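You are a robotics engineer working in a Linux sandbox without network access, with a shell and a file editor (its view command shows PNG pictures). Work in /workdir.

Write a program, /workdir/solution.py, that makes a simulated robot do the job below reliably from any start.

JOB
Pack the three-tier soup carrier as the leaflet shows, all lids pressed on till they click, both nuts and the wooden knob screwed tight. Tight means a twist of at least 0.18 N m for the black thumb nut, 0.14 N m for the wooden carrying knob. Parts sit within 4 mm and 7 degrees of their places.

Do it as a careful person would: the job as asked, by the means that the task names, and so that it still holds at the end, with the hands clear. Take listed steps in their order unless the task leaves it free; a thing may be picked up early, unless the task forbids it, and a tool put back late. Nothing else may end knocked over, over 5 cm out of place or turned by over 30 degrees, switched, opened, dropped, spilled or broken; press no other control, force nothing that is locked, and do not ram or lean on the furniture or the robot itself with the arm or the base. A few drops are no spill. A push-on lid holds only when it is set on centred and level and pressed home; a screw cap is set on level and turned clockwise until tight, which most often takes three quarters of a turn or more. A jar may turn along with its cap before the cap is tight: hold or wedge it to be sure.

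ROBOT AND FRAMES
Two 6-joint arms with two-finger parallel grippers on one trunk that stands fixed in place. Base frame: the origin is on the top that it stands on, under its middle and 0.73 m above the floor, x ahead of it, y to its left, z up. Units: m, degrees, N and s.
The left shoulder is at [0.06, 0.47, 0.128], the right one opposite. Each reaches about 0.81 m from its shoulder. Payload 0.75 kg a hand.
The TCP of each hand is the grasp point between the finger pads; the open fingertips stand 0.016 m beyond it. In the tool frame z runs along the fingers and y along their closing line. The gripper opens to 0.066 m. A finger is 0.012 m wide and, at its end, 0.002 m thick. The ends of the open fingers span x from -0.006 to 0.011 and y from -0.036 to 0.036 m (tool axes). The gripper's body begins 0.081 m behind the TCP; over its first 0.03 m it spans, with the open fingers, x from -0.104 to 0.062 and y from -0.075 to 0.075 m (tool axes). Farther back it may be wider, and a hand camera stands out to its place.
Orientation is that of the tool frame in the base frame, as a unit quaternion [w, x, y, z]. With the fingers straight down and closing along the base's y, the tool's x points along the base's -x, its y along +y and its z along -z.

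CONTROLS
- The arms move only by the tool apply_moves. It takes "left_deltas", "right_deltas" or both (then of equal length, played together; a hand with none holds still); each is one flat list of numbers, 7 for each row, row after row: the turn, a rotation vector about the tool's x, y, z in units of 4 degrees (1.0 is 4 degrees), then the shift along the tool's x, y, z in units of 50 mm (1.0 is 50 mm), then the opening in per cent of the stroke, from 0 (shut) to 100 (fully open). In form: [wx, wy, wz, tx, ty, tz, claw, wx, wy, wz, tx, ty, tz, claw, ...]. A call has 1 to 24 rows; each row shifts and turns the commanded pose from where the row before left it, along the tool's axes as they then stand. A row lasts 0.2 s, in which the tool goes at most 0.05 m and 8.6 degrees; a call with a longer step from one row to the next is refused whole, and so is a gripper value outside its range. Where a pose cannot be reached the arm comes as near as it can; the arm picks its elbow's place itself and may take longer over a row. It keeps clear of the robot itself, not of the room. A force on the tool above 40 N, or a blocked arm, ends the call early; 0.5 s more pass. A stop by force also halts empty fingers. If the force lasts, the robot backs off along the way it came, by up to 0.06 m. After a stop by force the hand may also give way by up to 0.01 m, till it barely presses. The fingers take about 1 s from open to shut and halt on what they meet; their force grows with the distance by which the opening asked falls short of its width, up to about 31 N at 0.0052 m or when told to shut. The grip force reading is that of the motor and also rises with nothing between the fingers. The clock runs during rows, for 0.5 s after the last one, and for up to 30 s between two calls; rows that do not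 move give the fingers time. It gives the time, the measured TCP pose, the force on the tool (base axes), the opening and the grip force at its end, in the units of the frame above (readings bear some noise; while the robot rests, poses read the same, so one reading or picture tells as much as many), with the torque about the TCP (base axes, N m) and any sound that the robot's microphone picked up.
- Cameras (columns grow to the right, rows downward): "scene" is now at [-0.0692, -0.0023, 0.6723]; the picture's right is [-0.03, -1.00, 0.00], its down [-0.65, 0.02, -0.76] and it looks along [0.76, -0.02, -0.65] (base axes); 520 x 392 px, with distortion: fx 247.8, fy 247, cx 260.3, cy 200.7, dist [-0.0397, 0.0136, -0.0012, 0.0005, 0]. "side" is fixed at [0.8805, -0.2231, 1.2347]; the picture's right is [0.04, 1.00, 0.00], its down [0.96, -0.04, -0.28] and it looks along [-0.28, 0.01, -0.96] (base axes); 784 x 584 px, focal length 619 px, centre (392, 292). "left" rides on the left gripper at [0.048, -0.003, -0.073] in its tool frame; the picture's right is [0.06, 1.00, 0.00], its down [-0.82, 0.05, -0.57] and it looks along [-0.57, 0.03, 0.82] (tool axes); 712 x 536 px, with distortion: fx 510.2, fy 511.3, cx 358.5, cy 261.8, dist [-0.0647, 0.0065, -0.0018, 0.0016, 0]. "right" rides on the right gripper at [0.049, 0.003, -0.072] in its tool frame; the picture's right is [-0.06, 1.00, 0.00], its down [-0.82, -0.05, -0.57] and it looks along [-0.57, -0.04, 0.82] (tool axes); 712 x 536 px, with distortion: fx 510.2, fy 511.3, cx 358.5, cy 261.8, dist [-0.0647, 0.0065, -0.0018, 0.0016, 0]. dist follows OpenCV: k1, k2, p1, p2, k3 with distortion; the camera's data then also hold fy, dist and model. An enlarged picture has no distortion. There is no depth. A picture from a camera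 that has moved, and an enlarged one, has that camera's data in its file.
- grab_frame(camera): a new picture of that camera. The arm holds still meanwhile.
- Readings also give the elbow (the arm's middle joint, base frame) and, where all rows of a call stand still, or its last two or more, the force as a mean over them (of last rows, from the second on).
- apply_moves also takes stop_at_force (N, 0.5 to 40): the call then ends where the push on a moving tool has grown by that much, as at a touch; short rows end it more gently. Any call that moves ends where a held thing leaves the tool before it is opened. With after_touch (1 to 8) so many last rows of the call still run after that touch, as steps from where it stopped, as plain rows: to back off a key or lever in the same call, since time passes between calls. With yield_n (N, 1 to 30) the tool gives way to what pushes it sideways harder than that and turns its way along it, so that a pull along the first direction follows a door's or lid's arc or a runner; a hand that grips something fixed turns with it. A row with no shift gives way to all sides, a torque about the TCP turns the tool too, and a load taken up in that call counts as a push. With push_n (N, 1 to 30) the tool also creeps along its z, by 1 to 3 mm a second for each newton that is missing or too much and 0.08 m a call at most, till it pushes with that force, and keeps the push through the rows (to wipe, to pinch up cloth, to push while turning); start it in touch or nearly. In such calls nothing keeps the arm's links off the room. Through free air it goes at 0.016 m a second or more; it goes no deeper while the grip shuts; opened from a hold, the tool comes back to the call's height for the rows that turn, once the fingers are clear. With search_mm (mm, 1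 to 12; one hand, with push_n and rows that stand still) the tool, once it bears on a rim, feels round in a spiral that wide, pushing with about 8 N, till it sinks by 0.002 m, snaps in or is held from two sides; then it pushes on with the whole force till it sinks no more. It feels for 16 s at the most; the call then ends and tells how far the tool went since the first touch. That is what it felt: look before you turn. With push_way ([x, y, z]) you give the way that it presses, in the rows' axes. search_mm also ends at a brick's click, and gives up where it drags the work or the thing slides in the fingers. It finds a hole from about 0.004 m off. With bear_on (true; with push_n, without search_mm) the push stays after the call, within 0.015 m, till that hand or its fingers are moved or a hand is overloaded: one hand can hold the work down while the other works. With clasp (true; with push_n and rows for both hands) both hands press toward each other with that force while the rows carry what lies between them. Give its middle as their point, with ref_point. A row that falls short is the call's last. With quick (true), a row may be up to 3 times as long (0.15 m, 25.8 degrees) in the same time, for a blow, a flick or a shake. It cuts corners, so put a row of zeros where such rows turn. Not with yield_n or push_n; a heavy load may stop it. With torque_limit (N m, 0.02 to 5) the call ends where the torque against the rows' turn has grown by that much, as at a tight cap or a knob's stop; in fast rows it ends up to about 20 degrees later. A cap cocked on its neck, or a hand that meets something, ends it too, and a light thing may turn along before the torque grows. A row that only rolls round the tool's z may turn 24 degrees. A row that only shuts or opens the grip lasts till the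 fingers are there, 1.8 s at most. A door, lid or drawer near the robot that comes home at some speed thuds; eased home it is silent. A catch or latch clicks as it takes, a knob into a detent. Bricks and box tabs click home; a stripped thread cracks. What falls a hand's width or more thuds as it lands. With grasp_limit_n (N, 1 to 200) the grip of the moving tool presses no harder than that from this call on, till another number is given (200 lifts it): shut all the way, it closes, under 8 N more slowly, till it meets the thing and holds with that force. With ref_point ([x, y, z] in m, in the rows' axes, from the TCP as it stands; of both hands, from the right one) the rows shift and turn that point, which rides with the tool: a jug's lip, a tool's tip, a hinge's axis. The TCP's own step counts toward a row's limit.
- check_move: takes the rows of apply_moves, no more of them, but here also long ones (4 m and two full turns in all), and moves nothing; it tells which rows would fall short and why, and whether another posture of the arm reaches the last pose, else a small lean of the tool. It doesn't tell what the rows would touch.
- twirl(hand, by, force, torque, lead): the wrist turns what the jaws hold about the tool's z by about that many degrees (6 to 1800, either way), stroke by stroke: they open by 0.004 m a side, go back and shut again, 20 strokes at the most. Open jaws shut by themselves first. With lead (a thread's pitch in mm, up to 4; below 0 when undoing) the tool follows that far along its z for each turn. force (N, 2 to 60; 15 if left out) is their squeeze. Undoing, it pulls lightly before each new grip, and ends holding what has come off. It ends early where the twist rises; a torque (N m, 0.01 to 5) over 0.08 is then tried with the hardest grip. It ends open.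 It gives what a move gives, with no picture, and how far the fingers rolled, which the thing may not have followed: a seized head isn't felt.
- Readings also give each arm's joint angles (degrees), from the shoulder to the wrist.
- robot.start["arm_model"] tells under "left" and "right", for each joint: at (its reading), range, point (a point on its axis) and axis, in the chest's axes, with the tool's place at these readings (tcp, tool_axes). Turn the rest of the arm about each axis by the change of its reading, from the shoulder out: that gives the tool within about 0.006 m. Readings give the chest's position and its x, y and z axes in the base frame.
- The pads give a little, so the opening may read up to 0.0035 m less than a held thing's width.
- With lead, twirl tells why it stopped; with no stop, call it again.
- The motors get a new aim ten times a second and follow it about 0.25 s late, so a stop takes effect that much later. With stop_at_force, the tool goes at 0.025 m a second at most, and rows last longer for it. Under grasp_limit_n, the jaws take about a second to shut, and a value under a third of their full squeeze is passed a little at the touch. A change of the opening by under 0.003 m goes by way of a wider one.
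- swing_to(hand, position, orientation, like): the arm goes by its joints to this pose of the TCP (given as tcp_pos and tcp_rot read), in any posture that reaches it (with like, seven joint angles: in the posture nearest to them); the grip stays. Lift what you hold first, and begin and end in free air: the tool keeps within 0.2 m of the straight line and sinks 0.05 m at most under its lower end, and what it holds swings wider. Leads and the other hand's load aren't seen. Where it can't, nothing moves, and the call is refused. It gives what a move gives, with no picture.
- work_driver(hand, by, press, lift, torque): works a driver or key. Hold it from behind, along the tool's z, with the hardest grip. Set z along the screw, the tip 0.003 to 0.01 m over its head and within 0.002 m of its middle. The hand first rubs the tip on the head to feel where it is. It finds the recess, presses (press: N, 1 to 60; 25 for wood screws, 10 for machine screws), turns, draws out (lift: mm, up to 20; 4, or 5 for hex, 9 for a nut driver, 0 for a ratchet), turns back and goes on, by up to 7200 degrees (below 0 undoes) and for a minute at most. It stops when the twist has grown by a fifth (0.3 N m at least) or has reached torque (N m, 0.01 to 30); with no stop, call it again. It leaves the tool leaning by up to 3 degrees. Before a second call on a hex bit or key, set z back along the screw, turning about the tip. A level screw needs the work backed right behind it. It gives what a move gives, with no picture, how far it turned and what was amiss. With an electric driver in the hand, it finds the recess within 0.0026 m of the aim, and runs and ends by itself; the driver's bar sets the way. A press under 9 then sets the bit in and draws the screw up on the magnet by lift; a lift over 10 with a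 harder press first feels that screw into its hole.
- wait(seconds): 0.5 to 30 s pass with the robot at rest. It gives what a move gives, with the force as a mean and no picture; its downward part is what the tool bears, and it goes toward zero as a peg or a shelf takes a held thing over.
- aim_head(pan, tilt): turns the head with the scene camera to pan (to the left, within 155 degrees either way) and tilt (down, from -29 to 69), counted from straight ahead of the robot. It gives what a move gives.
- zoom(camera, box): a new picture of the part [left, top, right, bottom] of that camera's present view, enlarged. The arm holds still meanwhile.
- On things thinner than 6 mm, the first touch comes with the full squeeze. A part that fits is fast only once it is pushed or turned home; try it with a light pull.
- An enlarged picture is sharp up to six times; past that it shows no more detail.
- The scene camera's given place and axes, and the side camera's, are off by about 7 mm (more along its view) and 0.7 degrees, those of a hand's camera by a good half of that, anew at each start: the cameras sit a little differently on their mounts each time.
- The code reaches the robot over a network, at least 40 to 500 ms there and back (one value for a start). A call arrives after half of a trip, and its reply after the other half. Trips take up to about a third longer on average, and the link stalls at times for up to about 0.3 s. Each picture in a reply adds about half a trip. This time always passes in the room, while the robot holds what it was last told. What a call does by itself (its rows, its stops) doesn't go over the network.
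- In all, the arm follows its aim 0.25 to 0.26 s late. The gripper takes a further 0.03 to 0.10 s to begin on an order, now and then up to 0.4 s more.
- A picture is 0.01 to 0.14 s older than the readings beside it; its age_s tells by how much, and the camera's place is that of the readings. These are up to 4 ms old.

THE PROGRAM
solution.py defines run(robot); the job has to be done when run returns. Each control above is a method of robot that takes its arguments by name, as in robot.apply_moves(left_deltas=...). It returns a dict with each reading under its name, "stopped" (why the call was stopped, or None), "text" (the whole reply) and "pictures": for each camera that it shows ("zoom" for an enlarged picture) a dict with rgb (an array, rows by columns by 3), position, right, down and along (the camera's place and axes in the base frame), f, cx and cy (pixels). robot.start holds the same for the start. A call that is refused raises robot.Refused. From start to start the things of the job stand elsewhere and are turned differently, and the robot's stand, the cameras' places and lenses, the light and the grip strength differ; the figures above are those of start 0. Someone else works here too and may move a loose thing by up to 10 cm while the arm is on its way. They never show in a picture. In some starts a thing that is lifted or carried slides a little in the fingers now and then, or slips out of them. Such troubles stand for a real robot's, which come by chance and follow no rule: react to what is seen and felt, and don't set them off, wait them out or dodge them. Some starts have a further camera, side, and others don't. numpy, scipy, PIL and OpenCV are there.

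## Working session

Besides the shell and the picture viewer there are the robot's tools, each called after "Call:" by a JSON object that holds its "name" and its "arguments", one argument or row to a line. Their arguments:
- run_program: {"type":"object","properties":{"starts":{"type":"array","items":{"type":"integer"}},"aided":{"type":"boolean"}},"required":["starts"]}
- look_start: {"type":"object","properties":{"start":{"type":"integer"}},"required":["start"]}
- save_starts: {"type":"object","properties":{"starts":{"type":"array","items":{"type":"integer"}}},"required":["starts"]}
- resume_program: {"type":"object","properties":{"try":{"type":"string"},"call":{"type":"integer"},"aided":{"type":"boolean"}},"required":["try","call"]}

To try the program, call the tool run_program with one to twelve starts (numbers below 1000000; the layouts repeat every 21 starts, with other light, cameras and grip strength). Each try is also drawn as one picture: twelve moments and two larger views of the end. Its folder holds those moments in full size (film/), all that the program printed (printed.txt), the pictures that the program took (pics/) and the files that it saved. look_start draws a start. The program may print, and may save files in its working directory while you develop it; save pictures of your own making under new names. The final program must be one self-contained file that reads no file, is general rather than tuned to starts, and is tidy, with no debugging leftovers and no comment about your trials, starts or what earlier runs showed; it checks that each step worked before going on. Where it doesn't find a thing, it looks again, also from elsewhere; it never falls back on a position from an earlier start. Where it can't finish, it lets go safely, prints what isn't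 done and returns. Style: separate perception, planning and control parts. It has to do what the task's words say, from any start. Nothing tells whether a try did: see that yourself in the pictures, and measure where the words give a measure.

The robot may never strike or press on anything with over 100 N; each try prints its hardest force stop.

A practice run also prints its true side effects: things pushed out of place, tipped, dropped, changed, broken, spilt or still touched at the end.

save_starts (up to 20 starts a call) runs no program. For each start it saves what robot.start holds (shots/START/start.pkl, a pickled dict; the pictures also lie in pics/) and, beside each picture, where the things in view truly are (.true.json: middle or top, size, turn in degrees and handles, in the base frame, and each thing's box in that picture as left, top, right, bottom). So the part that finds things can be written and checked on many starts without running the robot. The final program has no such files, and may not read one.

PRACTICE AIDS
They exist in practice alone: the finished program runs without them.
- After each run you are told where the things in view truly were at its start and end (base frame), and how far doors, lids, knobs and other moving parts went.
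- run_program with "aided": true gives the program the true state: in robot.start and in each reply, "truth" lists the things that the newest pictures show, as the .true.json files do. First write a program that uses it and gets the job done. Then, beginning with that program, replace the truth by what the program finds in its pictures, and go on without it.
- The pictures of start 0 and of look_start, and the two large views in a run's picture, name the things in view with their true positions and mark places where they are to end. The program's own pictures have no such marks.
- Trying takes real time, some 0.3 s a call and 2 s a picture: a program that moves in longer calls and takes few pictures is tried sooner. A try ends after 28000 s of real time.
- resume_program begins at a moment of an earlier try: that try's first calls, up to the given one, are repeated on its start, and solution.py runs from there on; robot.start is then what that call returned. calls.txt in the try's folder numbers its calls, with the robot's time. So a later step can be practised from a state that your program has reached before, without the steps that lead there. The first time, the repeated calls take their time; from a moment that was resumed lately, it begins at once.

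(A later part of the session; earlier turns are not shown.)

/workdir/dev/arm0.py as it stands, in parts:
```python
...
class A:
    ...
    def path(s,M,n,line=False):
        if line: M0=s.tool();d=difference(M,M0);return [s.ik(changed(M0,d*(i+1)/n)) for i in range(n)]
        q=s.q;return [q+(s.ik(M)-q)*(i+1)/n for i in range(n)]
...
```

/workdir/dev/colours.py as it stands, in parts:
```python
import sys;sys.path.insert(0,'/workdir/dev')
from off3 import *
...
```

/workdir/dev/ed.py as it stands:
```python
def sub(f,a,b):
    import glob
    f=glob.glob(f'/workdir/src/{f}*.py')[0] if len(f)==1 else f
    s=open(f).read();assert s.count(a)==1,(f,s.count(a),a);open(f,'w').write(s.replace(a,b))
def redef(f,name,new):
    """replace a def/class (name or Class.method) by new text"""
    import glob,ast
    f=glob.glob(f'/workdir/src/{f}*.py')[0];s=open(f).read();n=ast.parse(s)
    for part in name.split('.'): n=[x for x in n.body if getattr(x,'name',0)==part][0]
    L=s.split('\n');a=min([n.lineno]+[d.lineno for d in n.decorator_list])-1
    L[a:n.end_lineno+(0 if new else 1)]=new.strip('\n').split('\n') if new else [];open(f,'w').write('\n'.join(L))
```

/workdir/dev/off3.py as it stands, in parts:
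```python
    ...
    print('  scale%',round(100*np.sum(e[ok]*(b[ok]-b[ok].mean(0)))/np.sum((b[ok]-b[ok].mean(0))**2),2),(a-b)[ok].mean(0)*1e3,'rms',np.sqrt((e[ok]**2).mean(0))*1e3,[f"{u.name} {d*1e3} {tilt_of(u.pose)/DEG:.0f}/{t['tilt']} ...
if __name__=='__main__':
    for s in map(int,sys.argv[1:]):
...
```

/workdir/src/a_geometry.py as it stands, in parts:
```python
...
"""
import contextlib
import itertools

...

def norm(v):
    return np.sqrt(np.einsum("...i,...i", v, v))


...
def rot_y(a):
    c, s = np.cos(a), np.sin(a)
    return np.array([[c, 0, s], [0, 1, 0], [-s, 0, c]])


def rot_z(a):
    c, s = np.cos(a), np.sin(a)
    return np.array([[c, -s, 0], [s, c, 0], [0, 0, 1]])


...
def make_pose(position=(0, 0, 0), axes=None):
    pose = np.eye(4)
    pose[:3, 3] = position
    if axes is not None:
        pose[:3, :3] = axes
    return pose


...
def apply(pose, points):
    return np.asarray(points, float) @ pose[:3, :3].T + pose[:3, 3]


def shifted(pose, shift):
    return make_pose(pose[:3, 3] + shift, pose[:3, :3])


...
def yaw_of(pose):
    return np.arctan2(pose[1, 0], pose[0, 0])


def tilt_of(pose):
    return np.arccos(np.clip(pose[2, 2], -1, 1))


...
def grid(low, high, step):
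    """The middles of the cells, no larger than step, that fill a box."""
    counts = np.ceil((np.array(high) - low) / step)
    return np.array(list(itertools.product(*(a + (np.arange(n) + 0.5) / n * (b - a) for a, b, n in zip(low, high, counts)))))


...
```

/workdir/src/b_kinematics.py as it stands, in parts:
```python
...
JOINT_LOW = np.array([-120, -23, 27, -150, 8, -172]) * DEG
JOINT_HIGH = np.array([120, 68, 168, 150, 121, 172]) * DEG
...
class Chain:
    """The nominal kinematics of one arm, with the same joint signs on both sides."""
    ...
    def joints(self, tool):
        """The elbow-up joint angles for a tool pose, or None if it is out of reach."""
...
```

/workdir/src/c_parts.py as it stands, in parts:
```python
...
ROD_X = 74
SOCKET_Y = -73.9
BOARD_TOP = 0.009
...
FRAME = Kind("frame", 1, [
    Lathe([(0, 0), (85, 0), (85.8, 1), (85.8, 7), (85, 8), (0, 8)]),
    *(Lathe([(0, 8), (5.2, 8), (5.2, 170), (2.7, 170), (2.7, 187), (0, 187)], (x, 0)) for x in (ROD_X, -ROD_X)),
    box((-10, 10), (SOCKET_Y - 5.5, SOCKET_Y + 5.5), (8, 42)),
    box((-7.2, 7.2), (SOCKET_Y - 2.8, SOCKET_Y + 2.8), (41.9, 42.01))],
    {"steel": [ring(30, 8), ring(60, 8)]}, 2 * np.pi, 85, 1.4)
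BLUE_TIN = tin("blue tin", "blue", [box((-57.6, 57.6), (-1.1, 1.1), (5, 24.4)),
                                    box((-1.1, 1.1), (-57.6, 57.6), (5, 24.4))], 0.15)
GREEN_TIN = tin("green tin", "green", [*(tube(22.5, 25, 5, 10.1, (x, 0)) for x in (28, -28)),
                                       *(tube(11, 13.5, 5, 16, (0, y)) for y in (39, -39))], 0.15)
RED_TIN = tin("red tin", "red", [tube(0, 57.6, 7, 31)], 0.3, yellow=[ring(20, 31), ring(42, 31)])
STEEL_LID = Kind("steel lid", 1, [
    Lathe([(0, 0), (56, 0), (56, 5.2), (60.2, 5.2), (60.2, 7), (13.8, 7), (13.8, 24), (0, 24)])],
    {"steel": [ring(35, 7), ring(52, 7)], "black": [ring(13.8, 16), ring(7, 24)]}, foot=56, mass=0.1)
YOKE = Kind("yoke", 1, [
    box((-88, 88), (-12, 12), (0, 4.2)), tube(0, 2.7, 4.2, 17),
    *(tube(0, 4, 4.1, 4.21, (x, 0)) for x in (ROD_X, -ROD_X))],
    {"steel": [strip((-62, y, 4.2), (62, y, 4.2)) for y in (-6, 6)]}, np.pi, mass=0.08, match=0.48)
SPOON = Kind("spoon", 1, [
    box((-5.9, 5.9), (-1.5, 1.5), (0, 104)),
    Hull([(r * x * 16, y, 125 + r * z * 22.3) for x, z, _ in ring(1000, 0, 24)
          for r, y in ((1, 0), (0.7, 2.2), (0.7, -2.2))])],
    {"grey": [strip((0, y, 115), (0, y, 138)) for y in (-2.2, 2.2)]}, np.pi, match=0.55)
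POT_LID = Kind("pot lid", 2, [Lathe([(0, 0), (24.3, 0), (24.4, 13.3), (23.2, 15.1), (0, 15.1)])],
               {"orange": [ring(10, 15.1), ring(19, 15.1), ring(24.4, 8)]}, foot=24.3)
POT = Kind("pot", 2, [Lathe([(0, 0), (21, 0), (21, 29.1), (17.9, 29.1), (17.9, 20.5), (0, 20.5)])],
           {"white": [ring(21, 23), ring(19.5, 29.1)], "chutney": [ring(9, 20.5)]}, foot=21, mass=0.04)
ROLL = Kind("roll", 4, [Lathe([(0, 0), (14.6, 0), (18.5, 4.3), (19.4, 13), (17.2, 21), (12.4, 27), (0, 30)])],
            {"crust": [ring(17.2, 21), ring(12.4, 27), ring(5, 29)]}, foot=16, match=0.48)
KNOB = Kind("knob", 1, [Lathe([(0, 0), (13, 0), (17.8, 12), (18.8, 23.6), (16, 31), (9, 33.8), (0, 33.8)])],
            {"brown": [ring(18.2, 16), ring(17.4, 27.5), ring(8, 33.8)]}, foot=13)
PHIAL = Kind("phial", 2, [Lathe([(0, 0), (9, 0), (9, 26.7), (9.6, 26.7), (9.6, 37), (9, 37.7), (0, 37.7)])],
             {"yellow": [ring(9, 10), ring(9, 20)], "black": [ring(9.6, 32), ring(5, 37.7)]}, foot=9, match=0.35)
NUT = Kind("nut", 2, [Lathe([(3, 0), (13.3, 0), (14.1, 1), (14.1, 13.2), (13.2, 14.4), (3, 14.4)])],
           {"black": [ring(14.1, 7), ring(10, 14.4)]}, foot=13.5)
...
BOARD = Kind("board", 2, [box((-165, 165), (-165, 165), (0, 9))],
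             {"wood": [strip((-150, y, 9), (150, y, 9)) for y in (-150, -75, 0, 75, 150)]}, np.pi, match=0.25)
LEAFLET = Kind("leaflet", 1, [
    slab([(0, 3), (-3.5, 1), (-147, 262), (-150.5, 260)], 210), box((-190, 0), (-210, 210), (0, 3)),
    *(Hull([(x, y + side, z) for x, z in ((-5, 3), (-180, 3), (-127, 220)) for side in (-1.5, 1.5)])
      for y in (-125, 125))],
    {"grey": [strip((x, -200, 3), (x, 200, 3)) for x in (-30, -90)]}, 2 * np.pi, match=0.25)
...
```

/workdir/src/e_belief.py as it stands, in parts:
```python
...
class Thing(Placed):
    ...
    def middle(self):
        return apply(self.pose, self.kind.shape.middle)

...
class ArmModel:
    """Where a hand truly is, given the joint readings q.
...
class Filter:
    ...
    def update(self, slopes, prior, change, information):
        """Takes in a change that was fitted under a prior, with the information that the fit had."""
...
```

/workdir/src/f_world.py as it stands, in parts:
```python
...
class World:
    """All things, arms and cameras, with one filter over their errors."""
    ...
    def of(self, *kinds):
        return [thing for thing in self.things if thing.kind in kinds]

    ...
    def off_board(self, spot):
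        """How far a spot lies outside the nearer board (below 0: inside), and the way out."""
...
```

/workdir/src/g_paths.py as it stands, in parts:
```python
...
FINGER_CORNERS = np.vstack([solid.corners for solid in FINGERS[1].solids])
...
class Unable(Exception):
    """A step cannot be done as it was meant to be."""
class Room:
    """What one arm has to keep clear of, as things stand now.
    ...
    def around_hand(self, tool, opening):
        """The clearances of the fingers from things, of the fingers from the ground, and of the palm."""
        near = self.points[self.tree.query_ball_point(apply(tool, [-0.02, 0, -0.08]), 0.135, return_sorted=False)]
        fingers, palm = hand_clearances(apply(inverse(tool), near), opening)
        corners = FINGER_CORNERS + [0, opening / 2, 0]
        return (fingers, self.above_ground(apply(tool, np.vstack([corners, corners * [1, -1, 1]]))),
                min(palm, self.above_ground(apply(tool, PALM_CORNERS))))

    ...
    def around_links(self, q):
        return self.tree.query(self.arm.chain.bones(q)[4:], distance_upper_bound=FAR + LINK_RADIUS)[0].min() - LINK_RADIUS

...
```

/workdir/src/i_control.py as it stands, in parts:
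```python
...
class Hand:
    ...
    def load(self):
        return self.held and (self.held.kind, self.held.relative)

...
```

Call:
{"name": "run_program", "arguments": {
  "starts": [0,1,2,3,4,5,6,7,8,9,10]
}}

```text
start 0: the program ran to its end; ended at 144 s after 54 calls; force stops 0; side effects: none; picture: runs/014_start0/film.png
truly, at the start (base frame, m): carrier frame middle [0.51, -0.05, 0.093], turned 90.0 degrees; blue tin middle [0.445, -0.41, 0.034], turned 90.0 degrees; green tin middle [0.63, -0.45, 0.034], turned -112.0 degrees; red soup tin middle [0.372, 0.348, 0.034], turned -65.0 degrees; mini roll middle [0.371, -0.11, 0.015], turned -133.0 degrees; mini roll middle [0.441, -0.202, 0.024], turned 17.0 degrees; mini roll middle [0.715, -0.258, 0.015], turned 21.0 degrees; mini roll middle [0.326, -0.276, 0.015], turned 127.0 degrees; chutney pot middle [0.582, -0.276, 0.024], turned -179.0 degrees; oil phial middle [0.667, 0.199, 0.028], turned 148.0 degrees; chutney pot middle [0.555, -0.204, 0.024], turned 90.0 degrees; oil phial middle [0.505, 0.239, 0.028], turned 171.0 degrees; carrier yoke middle [0.467, 0.143, 0.026], turned 180.0 degrees; carrier spoon middle [0.544, 0.217, 0.083], turned 90.0 degrees; chutney lid middle [0.664, -0.118, 0.008], turned 25.0 degrees; chutney lid middle [0.64, -0.203, 0.017], turned 90.0 degrees
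truly, at the end (base frame, m): carrier frame middle [0.51, -0.05, 0.093], turned 90.0 degrees; blue tin middle [0.445, -0.41, 0.034], turned 90.0 degrees; green tin middle [0.63, -0.45, 0.034], turned -112.0 degrees; red soup tin middle [0.372, 0.348, 0.034], turned -65.0 degrees; mini roll middle [0.371, -0.11, 0.015], turned -133.0 degrees; mini roll middle [0.441, -0.202, 0.024], turned 17.0 degrees; mini roll middle [0.715, -0.258, 0.015], turned 21.0 degrees; mini roll middle [0.326, -0.276, 0.015], turned 127.0 degrees; chutney pot middle [0.582, -0.276, 0.024], turned -179.0 degrees; oil phial middle [0.667, 0.199, 0.028], turned 148.0 degrees; chutney pot middle [0.555, -0.204, 0.024], turned 90.0 degrees; oil phial middle [0.505, 0.239, 0.028], turned 171.0 degrees; carrier yoke middle [0.467, 0.143, 0.026], turned 180.0 degrees; carrier spoon middle [0.544, 0.217, 0.083], turned 90.0 degrees; chutney lid middle [0.664, -0.118, 0.008], turned 25.0 degrees; chutney lid middle [0.64, -0.203, 0.017], turned 90.0 degrees
21 clock 144.0 cpu 94 missing [] creep [0.59 1.57]

start 1: the program ran to its end; ended at 128 s after 54 calls; force stops 0; side effects: none; picture: runs/014_start1/film.png
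truly, at the start (base frame, m): carrier frame middle [0.457, -0.067, 0.093], turned 88.0 degrees; blue tin middle [0.358, -0.437, 0.034], turned 163.0 degrees; green tin middle [0.561, -0.42, 0.034], turned 90.0 degrees; red soup tin middle [0.316, 0.367, 0.034], turned -119.0 degrees; mini roll middle [0.233, -0.304, 0.015], turned 171.0 degrees; mini roll middle [0.433, -0.231, 0.024], turned 28.0 degrees; mini roll middle [0.456, -0.316, 0.024], turned 93.0 degrees; mini roll middle [0.584, -0.096, 0.015], turned 2.0 degrees; chutney pot middle [0.661, -0.388, 0.02], turned -6.0 degrees; oil phial middle [0.589, 0.029, 0.019], turned -104.0 degrees; chutney pot middle [0.653, -0.071, 0.015], turned 102.0 degrees; oil phial middle [0.44, 0.32, 0.028], turned 115.0 degrees; carrier yoke middle [0.415, 0.105, 0.026], turned -180.0 degrees; carrier spoon middle [0.491, 0.18, 0.083], turned 90.0 degrees; chutney lid middle [0.568, -0.29, 0.017], turned 95.0 degrees; chutney lid middle [0.659, -0.147, 0.008], turned 1.0 degrees
truly, at the end (base frame, m): carrier frame middle [0.457, -0.067, 0.093], turned 88.0 degrees; blue tin middle [0.358, -0.437, 0.034], turned 163.0 degrees; green tin middle [0.561, -0.42, 0.034], turned 90.0 degrees; red soup tin middle [0.316, 0.367, 0.034], turned -119.0 degrees; mini roll middle [0.233, -0.304, 0.015], turned 171.0 degrees; mini roll middle [0.433, -0.231, 0.024], turned 28.0 degrees; mini roll middle [0.456, -0.316, 0.024], turned 93.0 degrees; mini roll middle [0.584, -0.096, 0.015], turned 2.0 degrees; chutney pot middle [0.661, -0.388, 0.02], turned -6.0 degrees; oil phial middle [0.589, 0.029, 0.019], turned -104.0 degrees; chutney pot middle [0.653, -0.071, 0.015], turned 102.0 degrees; oil phial middle [0.44, 0.32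, 0.028], turned 115.0 degrees; carrier yoke middle [0.415, 0.105, 0.026], turned -180.0 degrees; carrier spoon middle [0.491, 0.18, 0.083], turned 90.0 degrees; chutney lid middle [0.568, -0.29, 0.017], turned 95.0 degrees; chutney lid middle [0.659, -0.147, 0.008], turned 1.0 degrees
21 clock 128.1 cpu 92 missing [] creep [0.46 1.53]

start 2: the program ran to its end; ended at 131 s after 54 calls; force stops 0; side effects: none; picture: runs/014_start2/film.png
truly, at the start (base frame, m): carrier frame middle [0.42, -0.007, 0.093], turned -165.0 degrees; blue tin middle [0.37, -0.437, 0.034], turned -88.0 degrees; green tin middle [0.604, -0.408, 0.034], turned -60.0 degrees; red soup tin middle [0.321, 0.367, 0.034], turned 57.0 degrees; mini roll middle [0.237, -0.258, 0.015], turned 40.0 degrees; mini roll middle [0.389, -0.315, 0.024], turned -89.0 degrees; mini roll middle [0.529, -0.247, 0.024], turned 54.0 degrees; mini roll middle [0.459, -0.251, 0.024], turned 125.0 degrees; chutney pot middle [0.613, -0.229, 0.024], turned -132.0 degrees; oil phial middle [0.619, 0.19, 0.028], turned -131.0 degrees; chutney pot middle [0.441, -0.158, 0.024], turned -178.0 degrees; oil phial middle [0.509, 0.393, 0.028], turned 168.0 degrees; carrier yoke middle [0.415, 0.155, 0.026], turned 180.0 degrees; carrier spoon middle [0.492, 0.23, 0.083], turned 90.0 degrees; chutney lid middle [0.583, 0.058, 0.008], turned -91.0 degrees; chutney lid middle [0.63, -0.07, 0.008], turned -169.0 degrees
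truly, at the end (base frame, m): carrier frame middle [0.42, -0.007, 0.093], turned -165.0 degrees; blue tin middle [0.37, -0.437, 0.034], turned -88.0 degrees; green tin middle [0.604, -0.408, 0.034], turned -60.0 degrees; red soup tin middle [0.321, 0.367, 0.034], turned 57.0 degrees; mini roll middle [0.237, -0.258, 0.015], turned 40.0 degrees; mini roll middle [0.389, -0.315, 0.024], turned -89.0 degrees; mini roll middle [0.529, -0.247, 0.024], turned 54.0 degrees; mini roll middle [0.459, -0.251, 0.024], turned 125.0 degrees; chutney pot middle [0.613, -0.229, 0.024], turned -132.0 degrees; oil phial middle [0.619, 0.19, 0.028], turned -131.0 degrees; chutney pot middle [0.441, -0.158, 0.024], turned -178.0 degrees; oil phial middle [0.509, 0.393, 0.028], turned 168.0 degrees; carrier yoke middle [0.415, 0.155, 0.026], turned 180.0 degrees; carrier spoon middle [0.492, 0.23, 0.083], turned 90.0 degrees; chutney lid middle [0.583, 0.058, 0.008], turned -91.0 degrees; chutney lid middle [0.63, -0.07, 0.008], turned -169.0 degrees
21 clock 130.7 cpu 95 missing [] creep [0.51 2.69]

start 3: the program ran to its end; ended at 130 s after 54 calls; force stops 0; side effects: none; picture: runs/014_start3/film.png
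truly, at the start (base frame, m): carrier frame middle [0.51, -0.05, 0.093], turned 90.0 degrees; blue tin middle [0.385, -0.475, 0.034], turned 102.0 degrees; green tin middle [0.634, -0.449, 0.034], turned -107.0 degrees; red soup tin middle [0.347, 0.279, 0.032], turned 175.0 degrees; mini roll middle [0.34, -0.316, 0.015], turned 170.0 degrees; mini roll middle [0.381, -0.181, 0.024], turned 131.0 degrees; mini roll middle [0.431, -0.33, 0.024], turned -81.0 degrees; mini roll middle [0.474, -0.205, 0.024], turned 90.0 degrees; chutney pot middle [0.54, -0.18, 0.024], turned 34.0 degrees; oil phial middle [0.387, -0.118, 0.019], turned -29.0 degrees; chutney pot middle [0.674, -0.018, 0.015], turned -67.0 degrees; oil phial middle [0.509, 0.281, 0.028], turned 9.0 degrees; carrier yoke middle [0.466, 0.113, 0.026], turned -179.0 degrees; carrier spoon middle [0.541, 0.19, 0.083], turned 91.0 degrees; chutney lid middle [0.64, -0.273, 0.017], turned 90.0 degrees; chutney lid middle [0.633, -0.192, 0.017], turned 78.0 degrees
truly, at the end (base frame, m): carrier frame middle [0.51, -0.05, 0.093], turned 90.0 degrees; blue tin middle [0.385, -0.475, 0.034], turned 102.0 degrees; green tin middle [0.634, -0.449, 0.034], turned -107.0 degrees; red soup tin middle [0.347, 0.279, 0.032], turned 175.0 degrees; mini roll middle [0.34, -0.316, 0.015], turned 170.0 degrees; mini roll middle [0.381, -0.181, 0.024], turned 131.0 degrees; mini roll middle [0.431, -0.33, 0.024], turned -81.0 degrees; mini roll middle [0.474, -0.205, 0.024], turned 90.0 degrees; chutney pot middle [0.54, -0.18, 0.024], turned 34.0 degrees; oil phial middle [0.387, -0.118, 0.019], turned -29.0 degrees; chutney pot middle [0.674, -0.018, 0.015], turned -67.0 degrees; oil phial middle [0.509,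 0.281, 0.028], turned 9.0 degrees; carrier yoke middle [0.466, 0.113, 0.026], turned -179.0 degrees; carrier spoon middle [0.541, 0.19, 0.083], turned 91.0 degrees; chutney lid middle [0.64, -0.273, 0.017], turned 90.0 degrees; chutney lid middle [0.633, -0.192, 0.017], turned 78.0 degrees
21 clock 130.2 cpu 93 missing [] creep [0.65 1.85]

start 4: the simulator could not run this start; take another

start 5: the program ran to its end; ended at 121 s after 54 calls; force stops 0; side effects: none; picture: runs/014_start5/film.png
truly, at the start (base frame, m): carrier frame middle [0.472, -0.006, 0.093], turned 88.0 degrees; blue tin middle [0.35, -0.396, 0.034], turned -92.0 degrees; green tin middle [0.557, -0.438, 0.034], turned -9.0 degrees; red soup tin middle [0.383, 0.415, 0.034], turned -174.0 degrees; mini roll middle [0.626, -0.308, 0.024], turned 174.0 degrees; mini roll middle [0.416, -0.214, 0.024], turned -81.0 degrees; mini roll middle [0.186, -0.228, 0.015], turned 136.0 degrees; mini roll middle [0.335, -0.068, 0.015], turned 92.0 degrees; chutney pot middle [0.534, -0.227, 0.024], turned 170.0 degrees; oil phial middle [0.335, 0.02, 0.019], turned -87.0 degrees; chutney pot middle [0.619, -0.015, 0.015], turned 167.0 degrees; oil phial middle [0.404, 0.208, 0.028], turned 32.0 degrees; carrier yoke middle [0.415, 0.155, 0.026], turned 180.0 degrees; carrier spoon middle [0.492, 0.23, 0.083], turned 90.0 degrees; chutney lid middle [0.636, -0.086, 0.008], turned -161.0 degrees; chutney lid middle [0.559, -0.143, 0.017], turned -100.0 degrees
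truly, at the end (base frame, m): carrier frame middle [0.472, -0.006, 0.093], turned 88.0 degrees; blue tin middle [0.35, -0.396, 0.034], turned -92.0 degrees; green tin middle [0.557, -0.438, 0.034], turned -9.0 degrees; red soup tin middle [0.383, 0.415, 0.034], turned -174.0 degrees; mini roll middle [0.626, -0.308, 0.024], turned 174.0 degrees; mini roll middle [0.416, -0.214, 0.024], turned -81.0 degrees; mini roll middle [0.186, -0.228, 0.015], turned 136.0 degrees; mini roll middle [0.335, -0.068, 0.015], turned 92.0 degrees; chutney pot middle [0.534, -0.227, 0.024], turned 170.0 degrees; oil phial middle [0.335, 0.02, 0.019], turned -87.0 degrees; chutney pot middle [0.619, -0.015, 0.015], turned 167.0 degrees; oil phial middle [0.404, 0.208, 0.028], turned 32.0 degrees; carrier yoke middle [0.415, 0.155, 0.026], turned 180.0 degrees; carrier spoon middle [0.492, 0.23, 0.083], turned 90.0 degrees; chutney lid middle [0.636, -0.086, 0.008], turned -161.0 degrees; chutney lid middle [0.559, -0.143, 0.017], turned -100.0 degrees
21 clock 121.2 cpu 93 missing [] creep [0.49 2.28]

start 6: the simulator could not run this start; take another

start 7: the simulator could not run this start; take another

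start 8: the program ran to its end; ended at 122 s after 54 calls; force stops 0; side effects: none; picture: runs/014_start8/film.png
truly, at the start (base frame, m): carrier frame middle [0.51, -0.05, 0.093], turned 90.0 degrees; blue tin middle [0.405, -0.498, 0.034], turned 87.0 degrees; green tin middle [0.63, -0.427, 0.034], turned 17.0 degrees; red soup tin middle [0.394, 0.317, 0.034], turned 75.0 degrees; mini roll middle [0.452, -0.366, 0.024], turned -123.0 degrees; mini roll middle [0.402, -0.205, 0.024], turned 90.0 degrees; mini roll middle [0.247, -0.339, 0.015], turned -119.0 degrees; mini roll middle [0.66, -0.081, 0.015], turned -49.0 degrees; chutney pot middle [0.379, -0.127, 0.015], turned 41.0 degrees; oil phial middle [0.693, 0.211, 0.028], turned 171.0 degrees; chutney pot middle [0.594, -0.24, 0.024], turned -128.0 degrees; oil phial middle [0.719, 0.25, 0.01], turned -95.0 degrees; carrier yoke middle [0.475, 0.105, 0.026], turned 157.0 degrees; carrier spoon middle [0.541, 0.18, 0.083], turned 90.0 degrees; chutney lid middle [0.491, -0.21, 0.017], turned -2.0 degrees; chutney lid middle [0.655, -0.157, 0.013], turned -177.0 degrees
truly, at the end (base frame, m): carrier frame middle [0.51, -0.05, 0.093], turned 90.0 degrees; blue tin middle [0.405, -0.498, 0.034], turned 87.0 degrees; green tin middle [0.63, -0.427, 0.034], turned 17.0 degrees; red soup tin middle [0.394, 0.317, 0.034], turned 75.0 degrees; mini roll middle [0.452, -0.366, 0.024], turned -123.0 degrees; mini roll middle [0.402, -0.205, 0.024], turned 90.0 degrees; mini roll middle [0.247, -0.339, 0.015], turned -119.0 degrees; mini roll middle [0.66, -0.081, 0.015], turned -49.0 degrees; chutney pot middle [0.379, -0.127, 0.015], turned 41.0 degrees; oil phial middle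 [0.693, 0.211, 0.028], turned 171.0 degrees; chutney pot middle [0.594, -0.24, 0.024], turned -128.0 degrees; oil phial middle [0.719, 0.25, 0.01], turned -95.0 degrees; carrier yoke middle [0.475, 0.105, 0.026], turned 157.0 degrees; carrier spoon middle [0.541, 0.18, 0.083], turned 90.0 degrees; chutney lid middle [0.491, -0.21, 0.017], turned -2.0 degrees; chutney lid middle [0.655, -0.157, 0.013], turned -177.0 degrees
21 clock 121.7 cpu 101 missing [] creep [0.41 1.61]

start 9: the program ran to its end; ended at 125 s after 54 calls; force stops 0; side effects: none; picture: runs/014_start9/film.png
truly, at the start (base frame, m): carrier frame middle [0.52, 0.012, 0.093], turned 90.0 degrees; blue tin middle [0.348, -0.362, 0.032], turned 156.0 degrees; green tin middle [0.655, -0.427, 0.034], turned -178.0 degrees; red soup tin middle [0.377, 0.387, 0.034], turned 83.0 degrees; mini roll middle [0.402, -0.221, 0.024], turned 90.0 degrees; mini roll middle [0.383, -0.026, 0.015], turned 169.0 degrees; mini roll middle [0.476, -0.237, 0.024], turned 95.0 degrees; mini roll middle [0.679, -0.036, 0.015], turned -129.0 degrees; chutney pot middle [0.507, -0.437, 0.024], turned 49.0 degrees; oil phial middle [0.686, 0.033, 0.019], turned 146.0 degrees; chutney pot middle [0.549, -0.179, 0.024], turned -65.0 degrees; oil phial middle [0.505, 0.218, 0.028], turned 95.0 degrees; carrier yoke middle [0.465, 0.155, 0.026], turned -180.0 degrees; carrier spoon middle [0.541, 0.23, 0.083], turned 90.0 degrees; chutney lid middle [0.702, -0.287, 0.015], turned 165.0 degrees; chutney lid middle [0.482, -0.136, 0.017], turned -176.0 degrees
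truly, at the end (base frame, m): carrier frame middle [0.52, 0.012, 0.093], turned 90.0 degrees; blue tin middle [0.348, -0.362, 0.032], turned 156.0 degrees; green tin middle [0.655, -0.427, 0.034], turned -178.0 degrees; red soup tin middle [0.377, 0.387, 0.034], turned 83.0 degrees; mini roll middle [0.402, -0.221, 0.024], turned 90.0 degrees; mini roll middle [0.383, -0.026, 0.015], turned 169.0 degrees; mini roll middle [0.476, -0.237, 0.024], turned 95.0 degrees; mini roll middle [0.679, -0.036, 0.015], turned -129.0 degrees; chutney pot middle [0.507, -0.437, 0.024], turned 49.0 degrees; oil phial middle [0.686, 0.033, 0.019], turned 146.0 degrees; chutney pot middle [0.549, -0.179, 0.024], turned -65.0 degrees; oil phial middle [0.505, 0.218, 0.028], turned 95.0 degrees; carrier yoke middle [0.465, 0.155, 0.026], turned -180.0 degrees; carrier spoon middle [0.541, 0.23, 0.083], turned 90.0 degrees; chutney lid middle [0.702, -0.287, 0.015], turned 165.0 degrees; chutney lid middle [0.482, -0.136, 0.017], turned -176.0 degrees
21 clock 125.4 cpu 90 missing [] creep [0.72 1.69]

start 10: the program ran to its end; ended at 116 s after 54 calls; force stops 0; side effects: none; picture: runs/014_start10/film.png
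truly, at the start (base frame, m): carrier frame middle [0.519, -0.05, 0.093], turned -5.0 degrees; blue tin middle [0.447, -0.468, 0.034], turned 41.0 degrees; green tin middle [0.65, -0.496, 0.034], turned 177.0 degrees; red soup tin middle [0.391, 0.34, 0.034], turned -100.0 degrees; mini roll middle [0.391, -0.211, 0.024], turned 166.0 degrees; mini roll middle [0.383, -0.027, 0.015], turned 36.0 degrees; mini roll middle [0.467, -0.208, 0.024], turned 176.0 degrees; mini roll middle [0.247, -0.32, 0.015], turned 23.0 degrees; chutney pot middle [0.581, -0.289, 0.024], turned -27.0 degrees; oil phial middle [0.367, -0.093, 0.019], turned 141.0 degrees; chutney pot middle [0.705, -0.321, 0.021], turned 75.0 degrees; oil phial middle [0.373, 0.213, 0.028], turned 84.0 degrees; carrier yoke middle [0.465, 0.105, 0.026], turned -180.0 degrees; carrier spoon middle [0.541, 0.18, 0.083], turned 90.0 degrees; chutney lid middle [0.677, -0.009, 0.008], turned 106.0 degrees; chutney lid middle [0.676, -0.248, 0.017], turned 143.0 degrees
truly, at the end (base frame, m): carrier frame middle [0.519, -0.05, 0.093], turned -5.0 degrees; blue tin middle [0.447, -0.468, 0.034], turned 41.0 degrees; green tin middle [0.65, -0.496, 0.034], turned 177.0 degrees; red soup tin middle [0.391, 0.34, 0.034], turned -100.0 degrees; mini roll middle [0.391, -0.211, 0.024], turned 166.0 degrees; mini roll middle [0.383, -0.027, 0.015], turned 36.0 degrees; mini roll middle [0.467, -0.208, 0.024], turned 176.0 degrees; mini roll middle [0.247, -0.32, 0.015], turned 23.0 degrees; chutney pot middle [0.581, -0.289, 0.024], turned -27.0 degrees; oil phial middle [0.367, -0.093, 0.019], turned 141.0 degrees; chutney pot middle [0.705, -0.321, 0.021], turned 75.0 degrees; oil phial middle [0.373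, 0.213, 0.028], turned 84.0 degrees; carrier yoke middle [0.465, 0.105, 0.026], turned -180.0 degrees; carrier spoon middle [0.541, 0.18, 0.083], turned 90.0 degrees; chutney lid middle [0.677, -0.009, 0.008], turned 106.0 degrees; chutney lid middle [0.676, -0.248, 0.017], turned 143.0 degrees
21 clock 115.9 cpu 91 missing [] creep [0.47 2.1 ]
```

```bash
cd /workdir && cat > src/h_grips.py <<'E'
from g_paths import *

# =============================================================================
# Planning: grips, and how to bring a thing to its place
# =============================================================================

PAD = np.array([2, 0, 8]) * MM
SPREAD_TO_TAKE, SPREAD_TO_LEAVE = 12 * MM, 5 * MM
FREE = 12 * MM
MOVE_COST = 2.0
PITCHES = (-20, -10, 0, 10, 20, 30, 38, 45, 51, 56, 60)

# tool: the tool's pose in the thing's frame. width: what is between the pads.
Grip = collections.namedtuple("Grip", "tool width cost")
# One end of a move: the tool's pose there, and the height from which it comes straight down.
End = collections.namedtuple("End", "cost tool rise")
NO_END = End(np.inf, None, 0.0)


def grips_at(spot, yaws, width, pitches=PITCHES, cost=0.0):
    """Grips, leaning by the pitches toward the yaws, whose fingertips come down to a spot (millimetres, degrees)."""
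    grips = []
    for yaw, pitch in itertools.product(yaws, pitches):
        axes = rot_z(yaw * DEG) @ rot_y(np.pi - pitch * DEG)
        tips = (FINGER_CORNERS[:4] - PAD) @ axes[2]
        tool = make_pose(np.multiply(spot, MM) - axes @ PAD - UP * tips.min(), axes)
        grips.append(Grip(tool, width * MM, cost + ((pitch - 10) / 60) ** 2))
    return grips


WALL_GRIPS = [grip for bearing in range(45, 136, 15) for grip in grips_at(
    rot_z(bearing * DEG) @ [58.7, 0, 33.5], (bearing - 90, bearing + 90), 2.5, (0, 15, 30, 40, 50), ((bearing - 90) / 70) ** 2)]
GRIPS = {
    BLUE_TIN: WALL_GRIPS, GREEN_TIN: WALL_GRIPS, RED_TIN: WALL_GRIPS,
    ROLL: grips_at((0, 0, 7), [0], 38.8), POT: grips_at((0, 0, 13), [0], 42), POT_LID: grips_at((0, 0, 3), [0], 48.8),
    PHIAL: grips_at((0, 0, 26), [0], 19.2) + grips_at((0, 0, 13), [0], 18, (38, 45, 51), 0.1),
    STEEL_LID: grips_at((0, 0, 10), [0], 27.6), NUT: grips_at((0, 0, 3), [0], 28.2), KNOB: grips_at((0, 0, 13), [0], 37.6),
    YOKE: [grip for x in (0, 22, -22) for grip in grips_at((x, 0, -2 if x else 0), (0, 180), 24)],
    SPOON: grips_at((0, 0, 130), (0, 180), 4.4) + grips_at((0, 0, 88), (0, 180), 3, (60, 70))
    + grips_at((0, 0, 117), (90, 270), 32, cost=1.0)}


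def likenesses(kind, pose):
    """The poses in which a thing looks as it does in this one."""
    if kind.period:
        turns = np.arange(0, 2 * np.pi - 0.01, kind.period)
    else:
        turns = np.arange(0, 360, 15) * DEG + np.arctan2(pose[2, 1], pose[2, 0]) * (tilt_of(pose) > 10 * DEG)
    return [pose @ make_pose(axes=rot_z(turn)) for turn in turns]


def awkwardness(q):
    """The cost of a posture: high near the joints' limits, and with the wrist wound up."""
    if q is None:
        return np.inf
    slack = np.minimum(q - JOINT_LOW, JOINT_HIGH - q)
    return 2.5 * np.exp(-slack / (8 * DEG)).sum() + 0.15 * q[3] ** 2 + 0.04 * q[5] ** 2


def tightness(fingers, ground, palm):
    """The cost of the hand's clearances."""
    if fingers < 0.2 * MM or ground < 0.7 * MM or palm < 2 * MM:
        return np.inf
    return 3 * (np.exp(-fingers / (2.5 * MM)) + np.exp(-ground / MM) + np.exp(-palm / (5 * MM)))


def free_rise(room, kind, pose):
    """How far a thing has to be lifted to be clear of all others."""
    skin = apply(pose, kind.skin[::2])
    rises = np.arange(0.02, 0.2, 0.006)
    return next((rise for rise in rises if room.tree.query(skin + rise * UP, distance_upper_bound=FREE)[0].min() > 0.8 * FREE), rises[-1])


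def come_down(room, tool, opening, least_rise, worst):
    """The end at a tool pose, unless it costs more than worst."""
    cost, step = 0.0, least_rise / np.ceil(least_rise / 0.02)
    for rise in np.arange(0, least_rise + 0.12, step):
        raised = shifted(tool, rise * UP)
        q = room.arm.joints(raised)
        if q is None:
            return End(cost + 0.5, tool, rise - step) if rise > least_rise + MM else NO_END
        fingers, ground, palm = room.around_hand(raised, opening)
        palm = min(palm, room.around_links(q))
        cost = max(cost, awkwardness(q) + tightness(fingers, ground, palm))
        if cost >= worst:
            return NO_END
        if rise > least_rise - MM and min(fingers, ground, palm) > FREE:
            break
    return End(cost, tool, rise)


def best_end(room, poses, grip, spread, least_rise):
    """The best way for the room's arm to have a thing at one of the poses, with that grip."""
    best = NO_END
    options = [(awkwardness(room.arm.joints(pose @ grip.tool)), pose @ grip.tool) for pose in poses]
    for least, tool in sorted(options, key=first):
        if least < best.cost:
            best = min(best, come_down(room, tool, grip.width + spread, least_rise, best.cost), key=first)
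    return best


class Stop:
    """A pose at which a thing is taken or left, with the best end there for each arm and grip."""

    def __init__(self, rooms, kind, pose, spread):
        self.pose = pose
        poses, rise = likenesses(kind, pose), free_rise(rooms[0], kind, pose)
        self.ends = [best_end(room, poses, grip, spread, rise) for room in rooms for grip in GRIPS[kind]]
        self.costs = np.array([end.cost for end in self.ends]) + [grip.cost / 2 for _ in rooms for grip in GRIPS[kind]]


def resting_places(world, thing, room, reserved):
    """A few level poses with free space around them: near one arm, near the other, and between them."""
    kind = thing.kind
    spots = grid([0.2, -0.5], [0.64, 0.5], 0.015)
    taken = np.vstack([room.points[room.points[:, 2] < 0.2, :2], *reserved])
    space = cKDTree(taken).query(spots)[0] - kind.radius
    gaps = np.array([world.off_board(spot)[0] for spot in spots])
    level = (gaps < -max(kind.foot, 0.4 * kind.radius) - 0.004) | (gaps > kind.radius + 0.008)
    spots, space, gaps = (values[level & (space > 0.01)] for values in (spots, space, gaps))
    spans = np.array([norm(spots - arm.chain.shoulder[:2]) for arm in world.arms.values()]).T
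    costs = 4 * np.exp(-space / 0.02) + 2 * norm(spots - thing.middle[:2]) + 30 * np.maximum(0.36 - spans.min(1), 0)
    reaches = [pair[::way] for pair in ((0.52, 2), (0.57, 0.72), (0.62, 0.72), (0.59, 0.62), (0.66, 0.7)) for way in (1, -1)]
    chosen = {np.argmin(costs + 60 * np.maximum(spans - reach, 0).sum(1)) for reach in reaches if len(spots)}
    turns = np.arange(0, kind.period, 60 * DEG) if kind.period else [0]
    return [make_pose([*spots[i], BOARD_TOP * (gaps[i] < 0)], rot_z(turn)) for i in chosen for turn in turns]


# One move of a thing, with the cost of all that bring it to its goal, and whether it is the last of them.
Move = collections.namedtuple("Move", "cost arm grip take goal last")


def plan_move(world, thing, goal, reserved=()):
    """The first of the moves that bring a thing to a goal; with None for the goal, off the reserved spots."""
    rooms = [Room(world, arm, [thing], with_other_arm=False) for arm in world.arms.values()]
    ways = list(itertools.product(world.arms.values(), GRIPS[thing.kind]))
    start = Stop(rooms, thing.kind, thing.pose, SPREAD_TO_TAKE)
    finish = None if goal is None else Stop(rooms, thing.kind, goal, SPREAD_TO_LEAVE)

    def cost(one, other):
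        return np.min(one.costs + other.costs) + MOVE_COST

    remaining = {finish: 0.0} if finish else {}
    if not finish or thing.kind is not SPOON and cost(start, finish) > start.costs.min() + finish.costs.min() + 2 * MOVE_COST:
        rests = [Stop(rooms, thing.kind, pose, SPREAD_TO_TAKE) for pose in resting_places(world, thing, rooms[0], reserved)]
        remaining.update({rest: cost(rest, finish) if finish else 0.0 for rest in rests})
        remaining = {stop: min(remaining[stop], *(cost(stop, other) + remaining[other] for other in remaining)) for stop in remaining}
    total, stop = min(((cost(start, stop) + remaining[stop], stop) for stop in remaining), key=first, default=(np.inf, None))
    if total == np.inf:
        raise Unable(f"no hand can {'take' if start.costs.min() == np.inf else 'place'} the {thing.name}")
    way = np.argmin(start.costs + stop.costs)
    return Move(total, *ways[way], start.ends[way], stop.pose, stop is finish)


# -----------------------------------------------------------------------------
# The places in the carrier
# -----------------------------------------------------------------------------

class Place:
    """A pose that is fixed to a thing, with the play that a part has there (millimetres)."""

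    def __init__(self, base, position, play):
        self.base, self.relative, self.play = base, make_pose(np.multiply(position, MM)), play * MM

    @property
    def pose(self):
        return self.base.pose @ self.relative


class Seat(Place):
    """Where a part belongs. On its way down, it meets an edge at each gate, the last of them depth above the seat."""

    def __init__(self, kind, base, position, depth, play, gates=(), drop=0):
        super().__init__(base, position, play)
        self.kind, self.drop, self.part = kind, drop * MM, None
        self.gates = [*gates, Place(base, np.add(position, UP * depth), play)]


def leaflet_seats(frame):
    """Yields the seats in the leaflet's order; each must have its part before the next is drawn."""
    rods = [Place(frame, (0, 0, 150), 4.5), Place(frame, (0, 0, 133), 2.2)]
    yield (blue := Seat(BLUE_TIN, frame, (0, 0, 8), 0, 2.2, rods))
    for x, y in itertools.product((24, -24), repeat=2):
        yield Seat(ROLL, blue.part, (x, y, 6), 18, 2.5, drop=10)
    yield (green := Seat(GREEN_TIN, blue.part, (0, 0, 46), 4.2, 1.2, rods))
    pots = [Seat(POT, green.part, (x, 0, 6), 4.1, 1.5) for x in (28, -28)]
    yield from pots
    for pot in pots:
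        yield Seat(POT_LID, pot.part, (0, 0, 17), 12, 1.2)
    for y in (39, -39):
        yield Seat(PHIAL, green.part, (0, y, 6), 10, 1.8)
    yield (red := Seat(RED_TIN, green.part, (0, 0, 46), 4.2, 1.2, rods))
    yield Seat(STEEL_LID, red.part, (0, 0, 45), 5.2, 1.4)
    yield (yoke := Seat(YOKE, frame, (0, 0, 170), 17, 1.3))
    for x in (ROD_X, -ROD_X):
        yield Seat(NUT, frame, (x, 0, 174.2), 13, 1.2)
    yield Seat(SPOON, frame, (0, SOCKET_Y, 8), 34, 1.3, drop=8)
    yield Seat(KNOB, yoke.part, (0, 0, 4.2), 13, 1.2)
E
python - <<'E'
import sys;sys.path.insert(0,'/workdir/dev')
from ed import *
sub('a','import contextlib\n','import collections\nimport contextlib\n')
sub('a','def norm(v):','def first(items):\n    return items[0]\n\n\ndef norm(v):')
import glob,re
for f in glob.glob('src/*.py'):
    s=open(f).read();s=re.sub(r'key=lambda (\w+): \1\[0\]','key=first',s);s=re.sub(r'key=lambda (\w+): -\1\[0\]','key=first, reverse=True',s);open(f,'w').write(s)
E
cat > dev/st.py <<'E'
import os;os.environ['OMP_NUM_THREADS']=os.environ['OPENBLAS_NUM_THREADS']='1'
import sys,pickle,time,glob,importlib;sys.path.insert(0,'/workdir/src');sys.path.insert(0,'/workdir/dev')
from h_grips import *
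import c_parts
np.set_printoptions(precision=2,suppress=True,linewidth=200);cv2.setNumThreads(1)
class U(pickle.Unpickler):
    def persistent_load(s,k): return getattr(c_parts,k)
def world(s): return U(open(sorted(glob.glob(f'/workdir/runs/*_start{s}/world.pkl'))[-1],'rb')).load()
E
cat > dev/stn.py <<'E'
from st import *
def seatcosts(x,y,yaw,only=None):
    arms={h:ArmModel(Chain([.06,.47*s,.128]),np.array([0,0,1.5,0,1,0])) for h,s in zip(SIDES,(1,-1))};W=World(arms,{})
    F=W.of(FRAME)[0];F.relative=make_pose([x,y,0],rot_z(yaw*DEG));W.of(LEAFLET)[0].relative=make_pose([x-.1,y+.04,0]);out=[]
    for seat in leaflet_seats(F):
        k=seat.kind;t=[t for t in W.of(k) if not t.found][0]
        if not only or k in only:
            S=Stop([Room(W,a,[],False) for a in arms.values()],k,shifted(seat.pose,UP*seat.drop),SPREAD_TO_LEAVE);c=S.costs.reshape(2,-1)
            out.append(k.name.replace(' ','')[:4]+' '+'/'.join('-' if r.min()>99 else '%.1f@%.0f'%(r.min(),np.arcsin(-GRIPS[k][r.argmin()].tool[2,0])/DEG) for r in c))
        t.relative=seat.pose;seat.part=t
    return ' '.join(out)
if __name__=='__main__':
    for s in (0,1,2,3,5,8,9,10):
        W=world(s);print(s,[(t.name[:3],t.pose[:2,3].round(3).tolist(),round(yaw_of(t.pose)/DEG)) for t in W.of(BOARD,LEAFLET,FRAME)])
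    for x,y in((.42,-.095),(.42,-.045),(.43,-.005)):
        for yaw in(90,115,139,165):
            t=time.time();print(x,y,'D=%.3f'%np.hypot(x-.06,y+.47),yaw,seatcosts(x,y,yaw),round(time.time()-t))
E
python dev/stn.py
```

```text
0 [('boa', [0.541, 0.269], -1), ('boa', [0.532, -0.349], -1), ('lea', [0.305, -0.015], -6), ('fra', [0.515, -0.059], 89)]
1 [('boa', [0.488, 0.238], 0), ('boa', [0.487, -0.353], 0), ('lea', [0.302, -0.004], 0), ('fra', [0.463, -0.07], 87)]
2 [('boa', [0.476, 0.293], 0), ('boa', [0.494, -0.299], -1), ('lea', [0.282, 0.027], 2), ('fra', [0.418, -0.005], -165)]
3 [('boa', [0.523, 0.245], 1), ('boa', [0.526, -0.345], 0), ('lea', [0.305, -0.071], -6), ('fra', [0.507, -0.054], 90)]
5 [('boa', [0.478, 0.292], 0), ('boa', [0.479, -0.288], 0), ('lea', [0.272, 0.078], 6), ('fra', [0.471, -0.004], 88)]
8 [('boa', [0.528, -0.35], 0), ('boa', [0.531, 0.231], 0), ('lea', [0.297, -0.093], -5), ('fra', [0.509, -0.06], 90)]
9 [('boa', [0.533, 0.288], 0), ('boa', [0.532, -0.293], 0), ('lea', [0.324, 0.042], 1), ('fra', [0.523, 0.009], 90)]
10 [('boa', [0.528, 0.239], 0), ('boa', [0.528, -0.341], 0), ('lea', [0.303, 0.014], 7), ('fra', [0.517, -0.051], -5)]
0.42 -0.095 D=0.520 90 blue 1.4@40/0.2@0 roll -/1.6@-20 roll -/1.6@20 roll -/3.8@-20 roll -/1.5@-20 gree 1.1@40/0.1@15 pot -/0.9@10 pot -/1.2@10 potl -/0.8@20 potl -/1.3@10 phia -/1.3@0 phia -/1.4@0 redt 0.7@50/0.1@15 stee 0.5@45/0.0@20 yoke 0.7@51/0.3@10 nut 0.8@38/0.7@30 nut 2.0@60/0.6@10 spoo -/0.9@30 knob 0.4@51/0.1@20 5
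0.42 -0.095 D=0.520 115 blue -/0.2@0 roll -/1.6@-20 roll -/1.6@20 roll -/4.3@20 roll -/1.5@-20 gree -/0.1@15 pot -/0.9@10 pot -/1.1@10 potl -/0.8@20 potl -/1.1@20 phia -/1.3@0 phia -/1.6@0 redt 0.8@40/0.1@15 stee 0.5@45/0.0@20 yoke 0.5@45/0.5@10 nut 0.7@30/0.9@30 nut 2.8@60/0.8@20 spoo 1.8@45/2.9@20 knob 0.5@45/0.1@20 5
0.42 -0.095 D=0.520 139 blue 1.0@50/0.2@0 roll -/2.2@-20 roll -/1.6@-20 roll -/2.0@-20 roll -/1.6@-20 gree 0.8@50/0.2@15 pot -/1.0@10 pot -/1.0@10 potl -/0.9@20 potl -/1.0@20 phia -/1.3@0 phia -/1.8@0 redt 0.7@50/0.2@15 stee 0.5@45/0.0@20 yoke 0.5@45/0.8@30 nut 0.7@30/0.9@20 nut 3.0@60/0.9@20 spoo 1.2@38/2.9@20 knob 0.5@45/0.1@20 5
0.42 -0.095 D=0.520 165 blue 0.6@40/0.2@0 roll -/3.3@-20 roll -/1.6@-20 roll -/1.5@-20 roll -/1.6@20 gree 0.7@40/0.1@15 pot -/1.1@10 pot -/0.9@10 potl -/1.2@10 potl -/0.9@20 phia -/1.3@0 phia -/1.6@0 redt 0.6@40/0.1@15 stee 0.4@51/0.0@20 yoke 2.2@56/0.4@10 nut 1.0@38/0.7@10 nut 1.9@60/0.8@30 spoo 1.2@51/2.9@20 knob 0.4@51/0.1@20 5
0.42 -0.045 D=0.557 90 blue 0.6@30/0.3@15 roll -/2.2@-20 roll -/1.7@20 roll -/- roll -/2.7@20 gree 0.5@40/0.1@15 pot -/1.0@20 pot -/2.1@10 potl -/0.8@20 potl 2.5@30/2.3@0 phia -/1.4@0 phia -/2.1@45 redt 0.3@30/0.1@15 stee 0.3@38/0.1@20 yoke 0.5@38/0.4@30 nut 0.7@30/0.8@38 nut 1.3@51/0.7@20 spoo 3.2@51/1.3@38 knob 0.2@38/0.1@30 5
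0.42 -0.045 D=0.557 115 blue -/0.3@15 roll -/3.9@20 roll -/1.7@20 roll -/- roll -/1.7@-20 gree 1.9@40/0.2@15 pot -/1.1@20 pot -/1.6@10 potl -/1.0@20 potl 2.5@30/1.9@10 phia -/1.4@0 phia -/2.2@45 redt 0.3@30/0.2@15 stee 0.3@38/0.1@20 yoke 0.4@38/0.6@38 nut 0.6@20/1.0@30 nut 1.2@51/0.9@30 spoo 1.2@38/- knob 0.2@38/0.1@30 5
0.42 -0.045 D=0.557 139 blue 0.6@40/0.4@15 roll -/- roll -/1.7@-20 roll -/- roll -/1.7@-20 gree 0.6@40/0.3@15 pot -/1.4@10 pot -/1.4@10 potl -/1.5@10 potl 2.5@30/1.5@10 phia -/1.3@0 phia -/2.3@20 redt 0.3@30/0.3@15 stee 0.3@38/0.1@20 yoke 0.4@38/- nut 0.7@30/1.0@30 nut 1.2@51/1.0@30 spoo 0.8@30/- knob 0.2@38/0.1@30 5
0.42 -0.045 D=0.557 165 blue 0.5@30/0.4@15 roll -/- roll -/1.7@-20 roll -/3.8@20 roll -/1.7@20 gree 0.5@40/0.2@15 pot -/1.7@10 pot -/1.2@20 potl -/1.9@10 potl 2.7@30/1.0@20 phia 2.5@45/1.4@0 phia -/2.1@45 redt 0.3@30/0.2@15 stee 0.2@38/0.1@20 yoke 0.6@38/0.6@38 nut 0.8@30/0.9@30 nut 1.4@51/1.0@30 spoo 0.8@20/- knob 0.3@38/0.1@30 6
0.43 -0.005 D=0.594 90 blue 0.4@30/0.4@30 roll -/- roll -/2.4@20 roll -/- roll 4.4@20/- gree 0.3@30/0.3@30 pot -/1.9@20 pot 2.9@20/- potl -/2.2@20 potl 2.3@30/- phia -/2.5@-10 phia 3.3@20/2.2@45 redt 0.2@30/0.2@30 stee 0.1@30/0.1@30 yoke 0.5@38/0.4@38 nut 0.7@30/1.1@51 nut 1.2@51/0.7@20 spoo 2.0@45/1.9@45 knob 0.2@38/0.2@30 7
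0.43 -0.005 D=0.594 115 blue 1.1@50/0.4@30 roll -/- roll -/2.5@20 roll 5.3@-20/- roll -/- gree 0.5@40/0.3@30 pot -/2.2@20 pot 3.5@20/- potl -/2.3@30 potl 2.3@30/- phia -/2.1@0 phia -/2.1@45 redt 0.1@30/0.2@30 stee 0.2@30/0.1@30 yoke 0.4@38/0.8@51 nut 0.6@20/1.1@38 nut 1.0@51/1.0@20 spoo 0.9@30/- knob 0.2@38/0.2@30 7
0.43 -0.005 D=0.594 139 blue 0.6@40/0.4@30 roll -/- roll -/2.6@-20 roll 3.4@20/- roll -/3.0@-20 gree 0.5@40/0.4@30 pot -/5.5@-20 pot 2.9@20/- potl -/3.5@30 potl 2.3@30/- phia 3.7@20/1.8@0 phia -/2.3@45 redt 0.1@30/0.3@30 stee 0.2@30/0.1@30 yoke 0.4@38/- nut 0.6@20/1.0@30 nut 1.0@45/1.0@30 spoo 0.7@20/- knob 0.2@38/0.2@38 8
0.43 -0.005 D=0.594 165 blue 0.4@30/0.4@30 roll -/- roll -/3.8@-20 roll 3.5@20/- roll -/2.5@20 gree 0.3@30/0.3@30 pot -/- pot 4.2@20/2.9@20 potl -/- potl 2.3@30/2.5@30 phia 2.2@45/2.2@0 phia 2.8@-10/2.1@45 redt 0.2@30/0.2@30 stee 0.1@30/0.1@30 yoke 0.5@38/1.7@51 nut 0.7@30/1.0@30 nut 1.2@51/1.1@38 spoo 0.7@20/- knob 0.2@38/0.2@30 5
```

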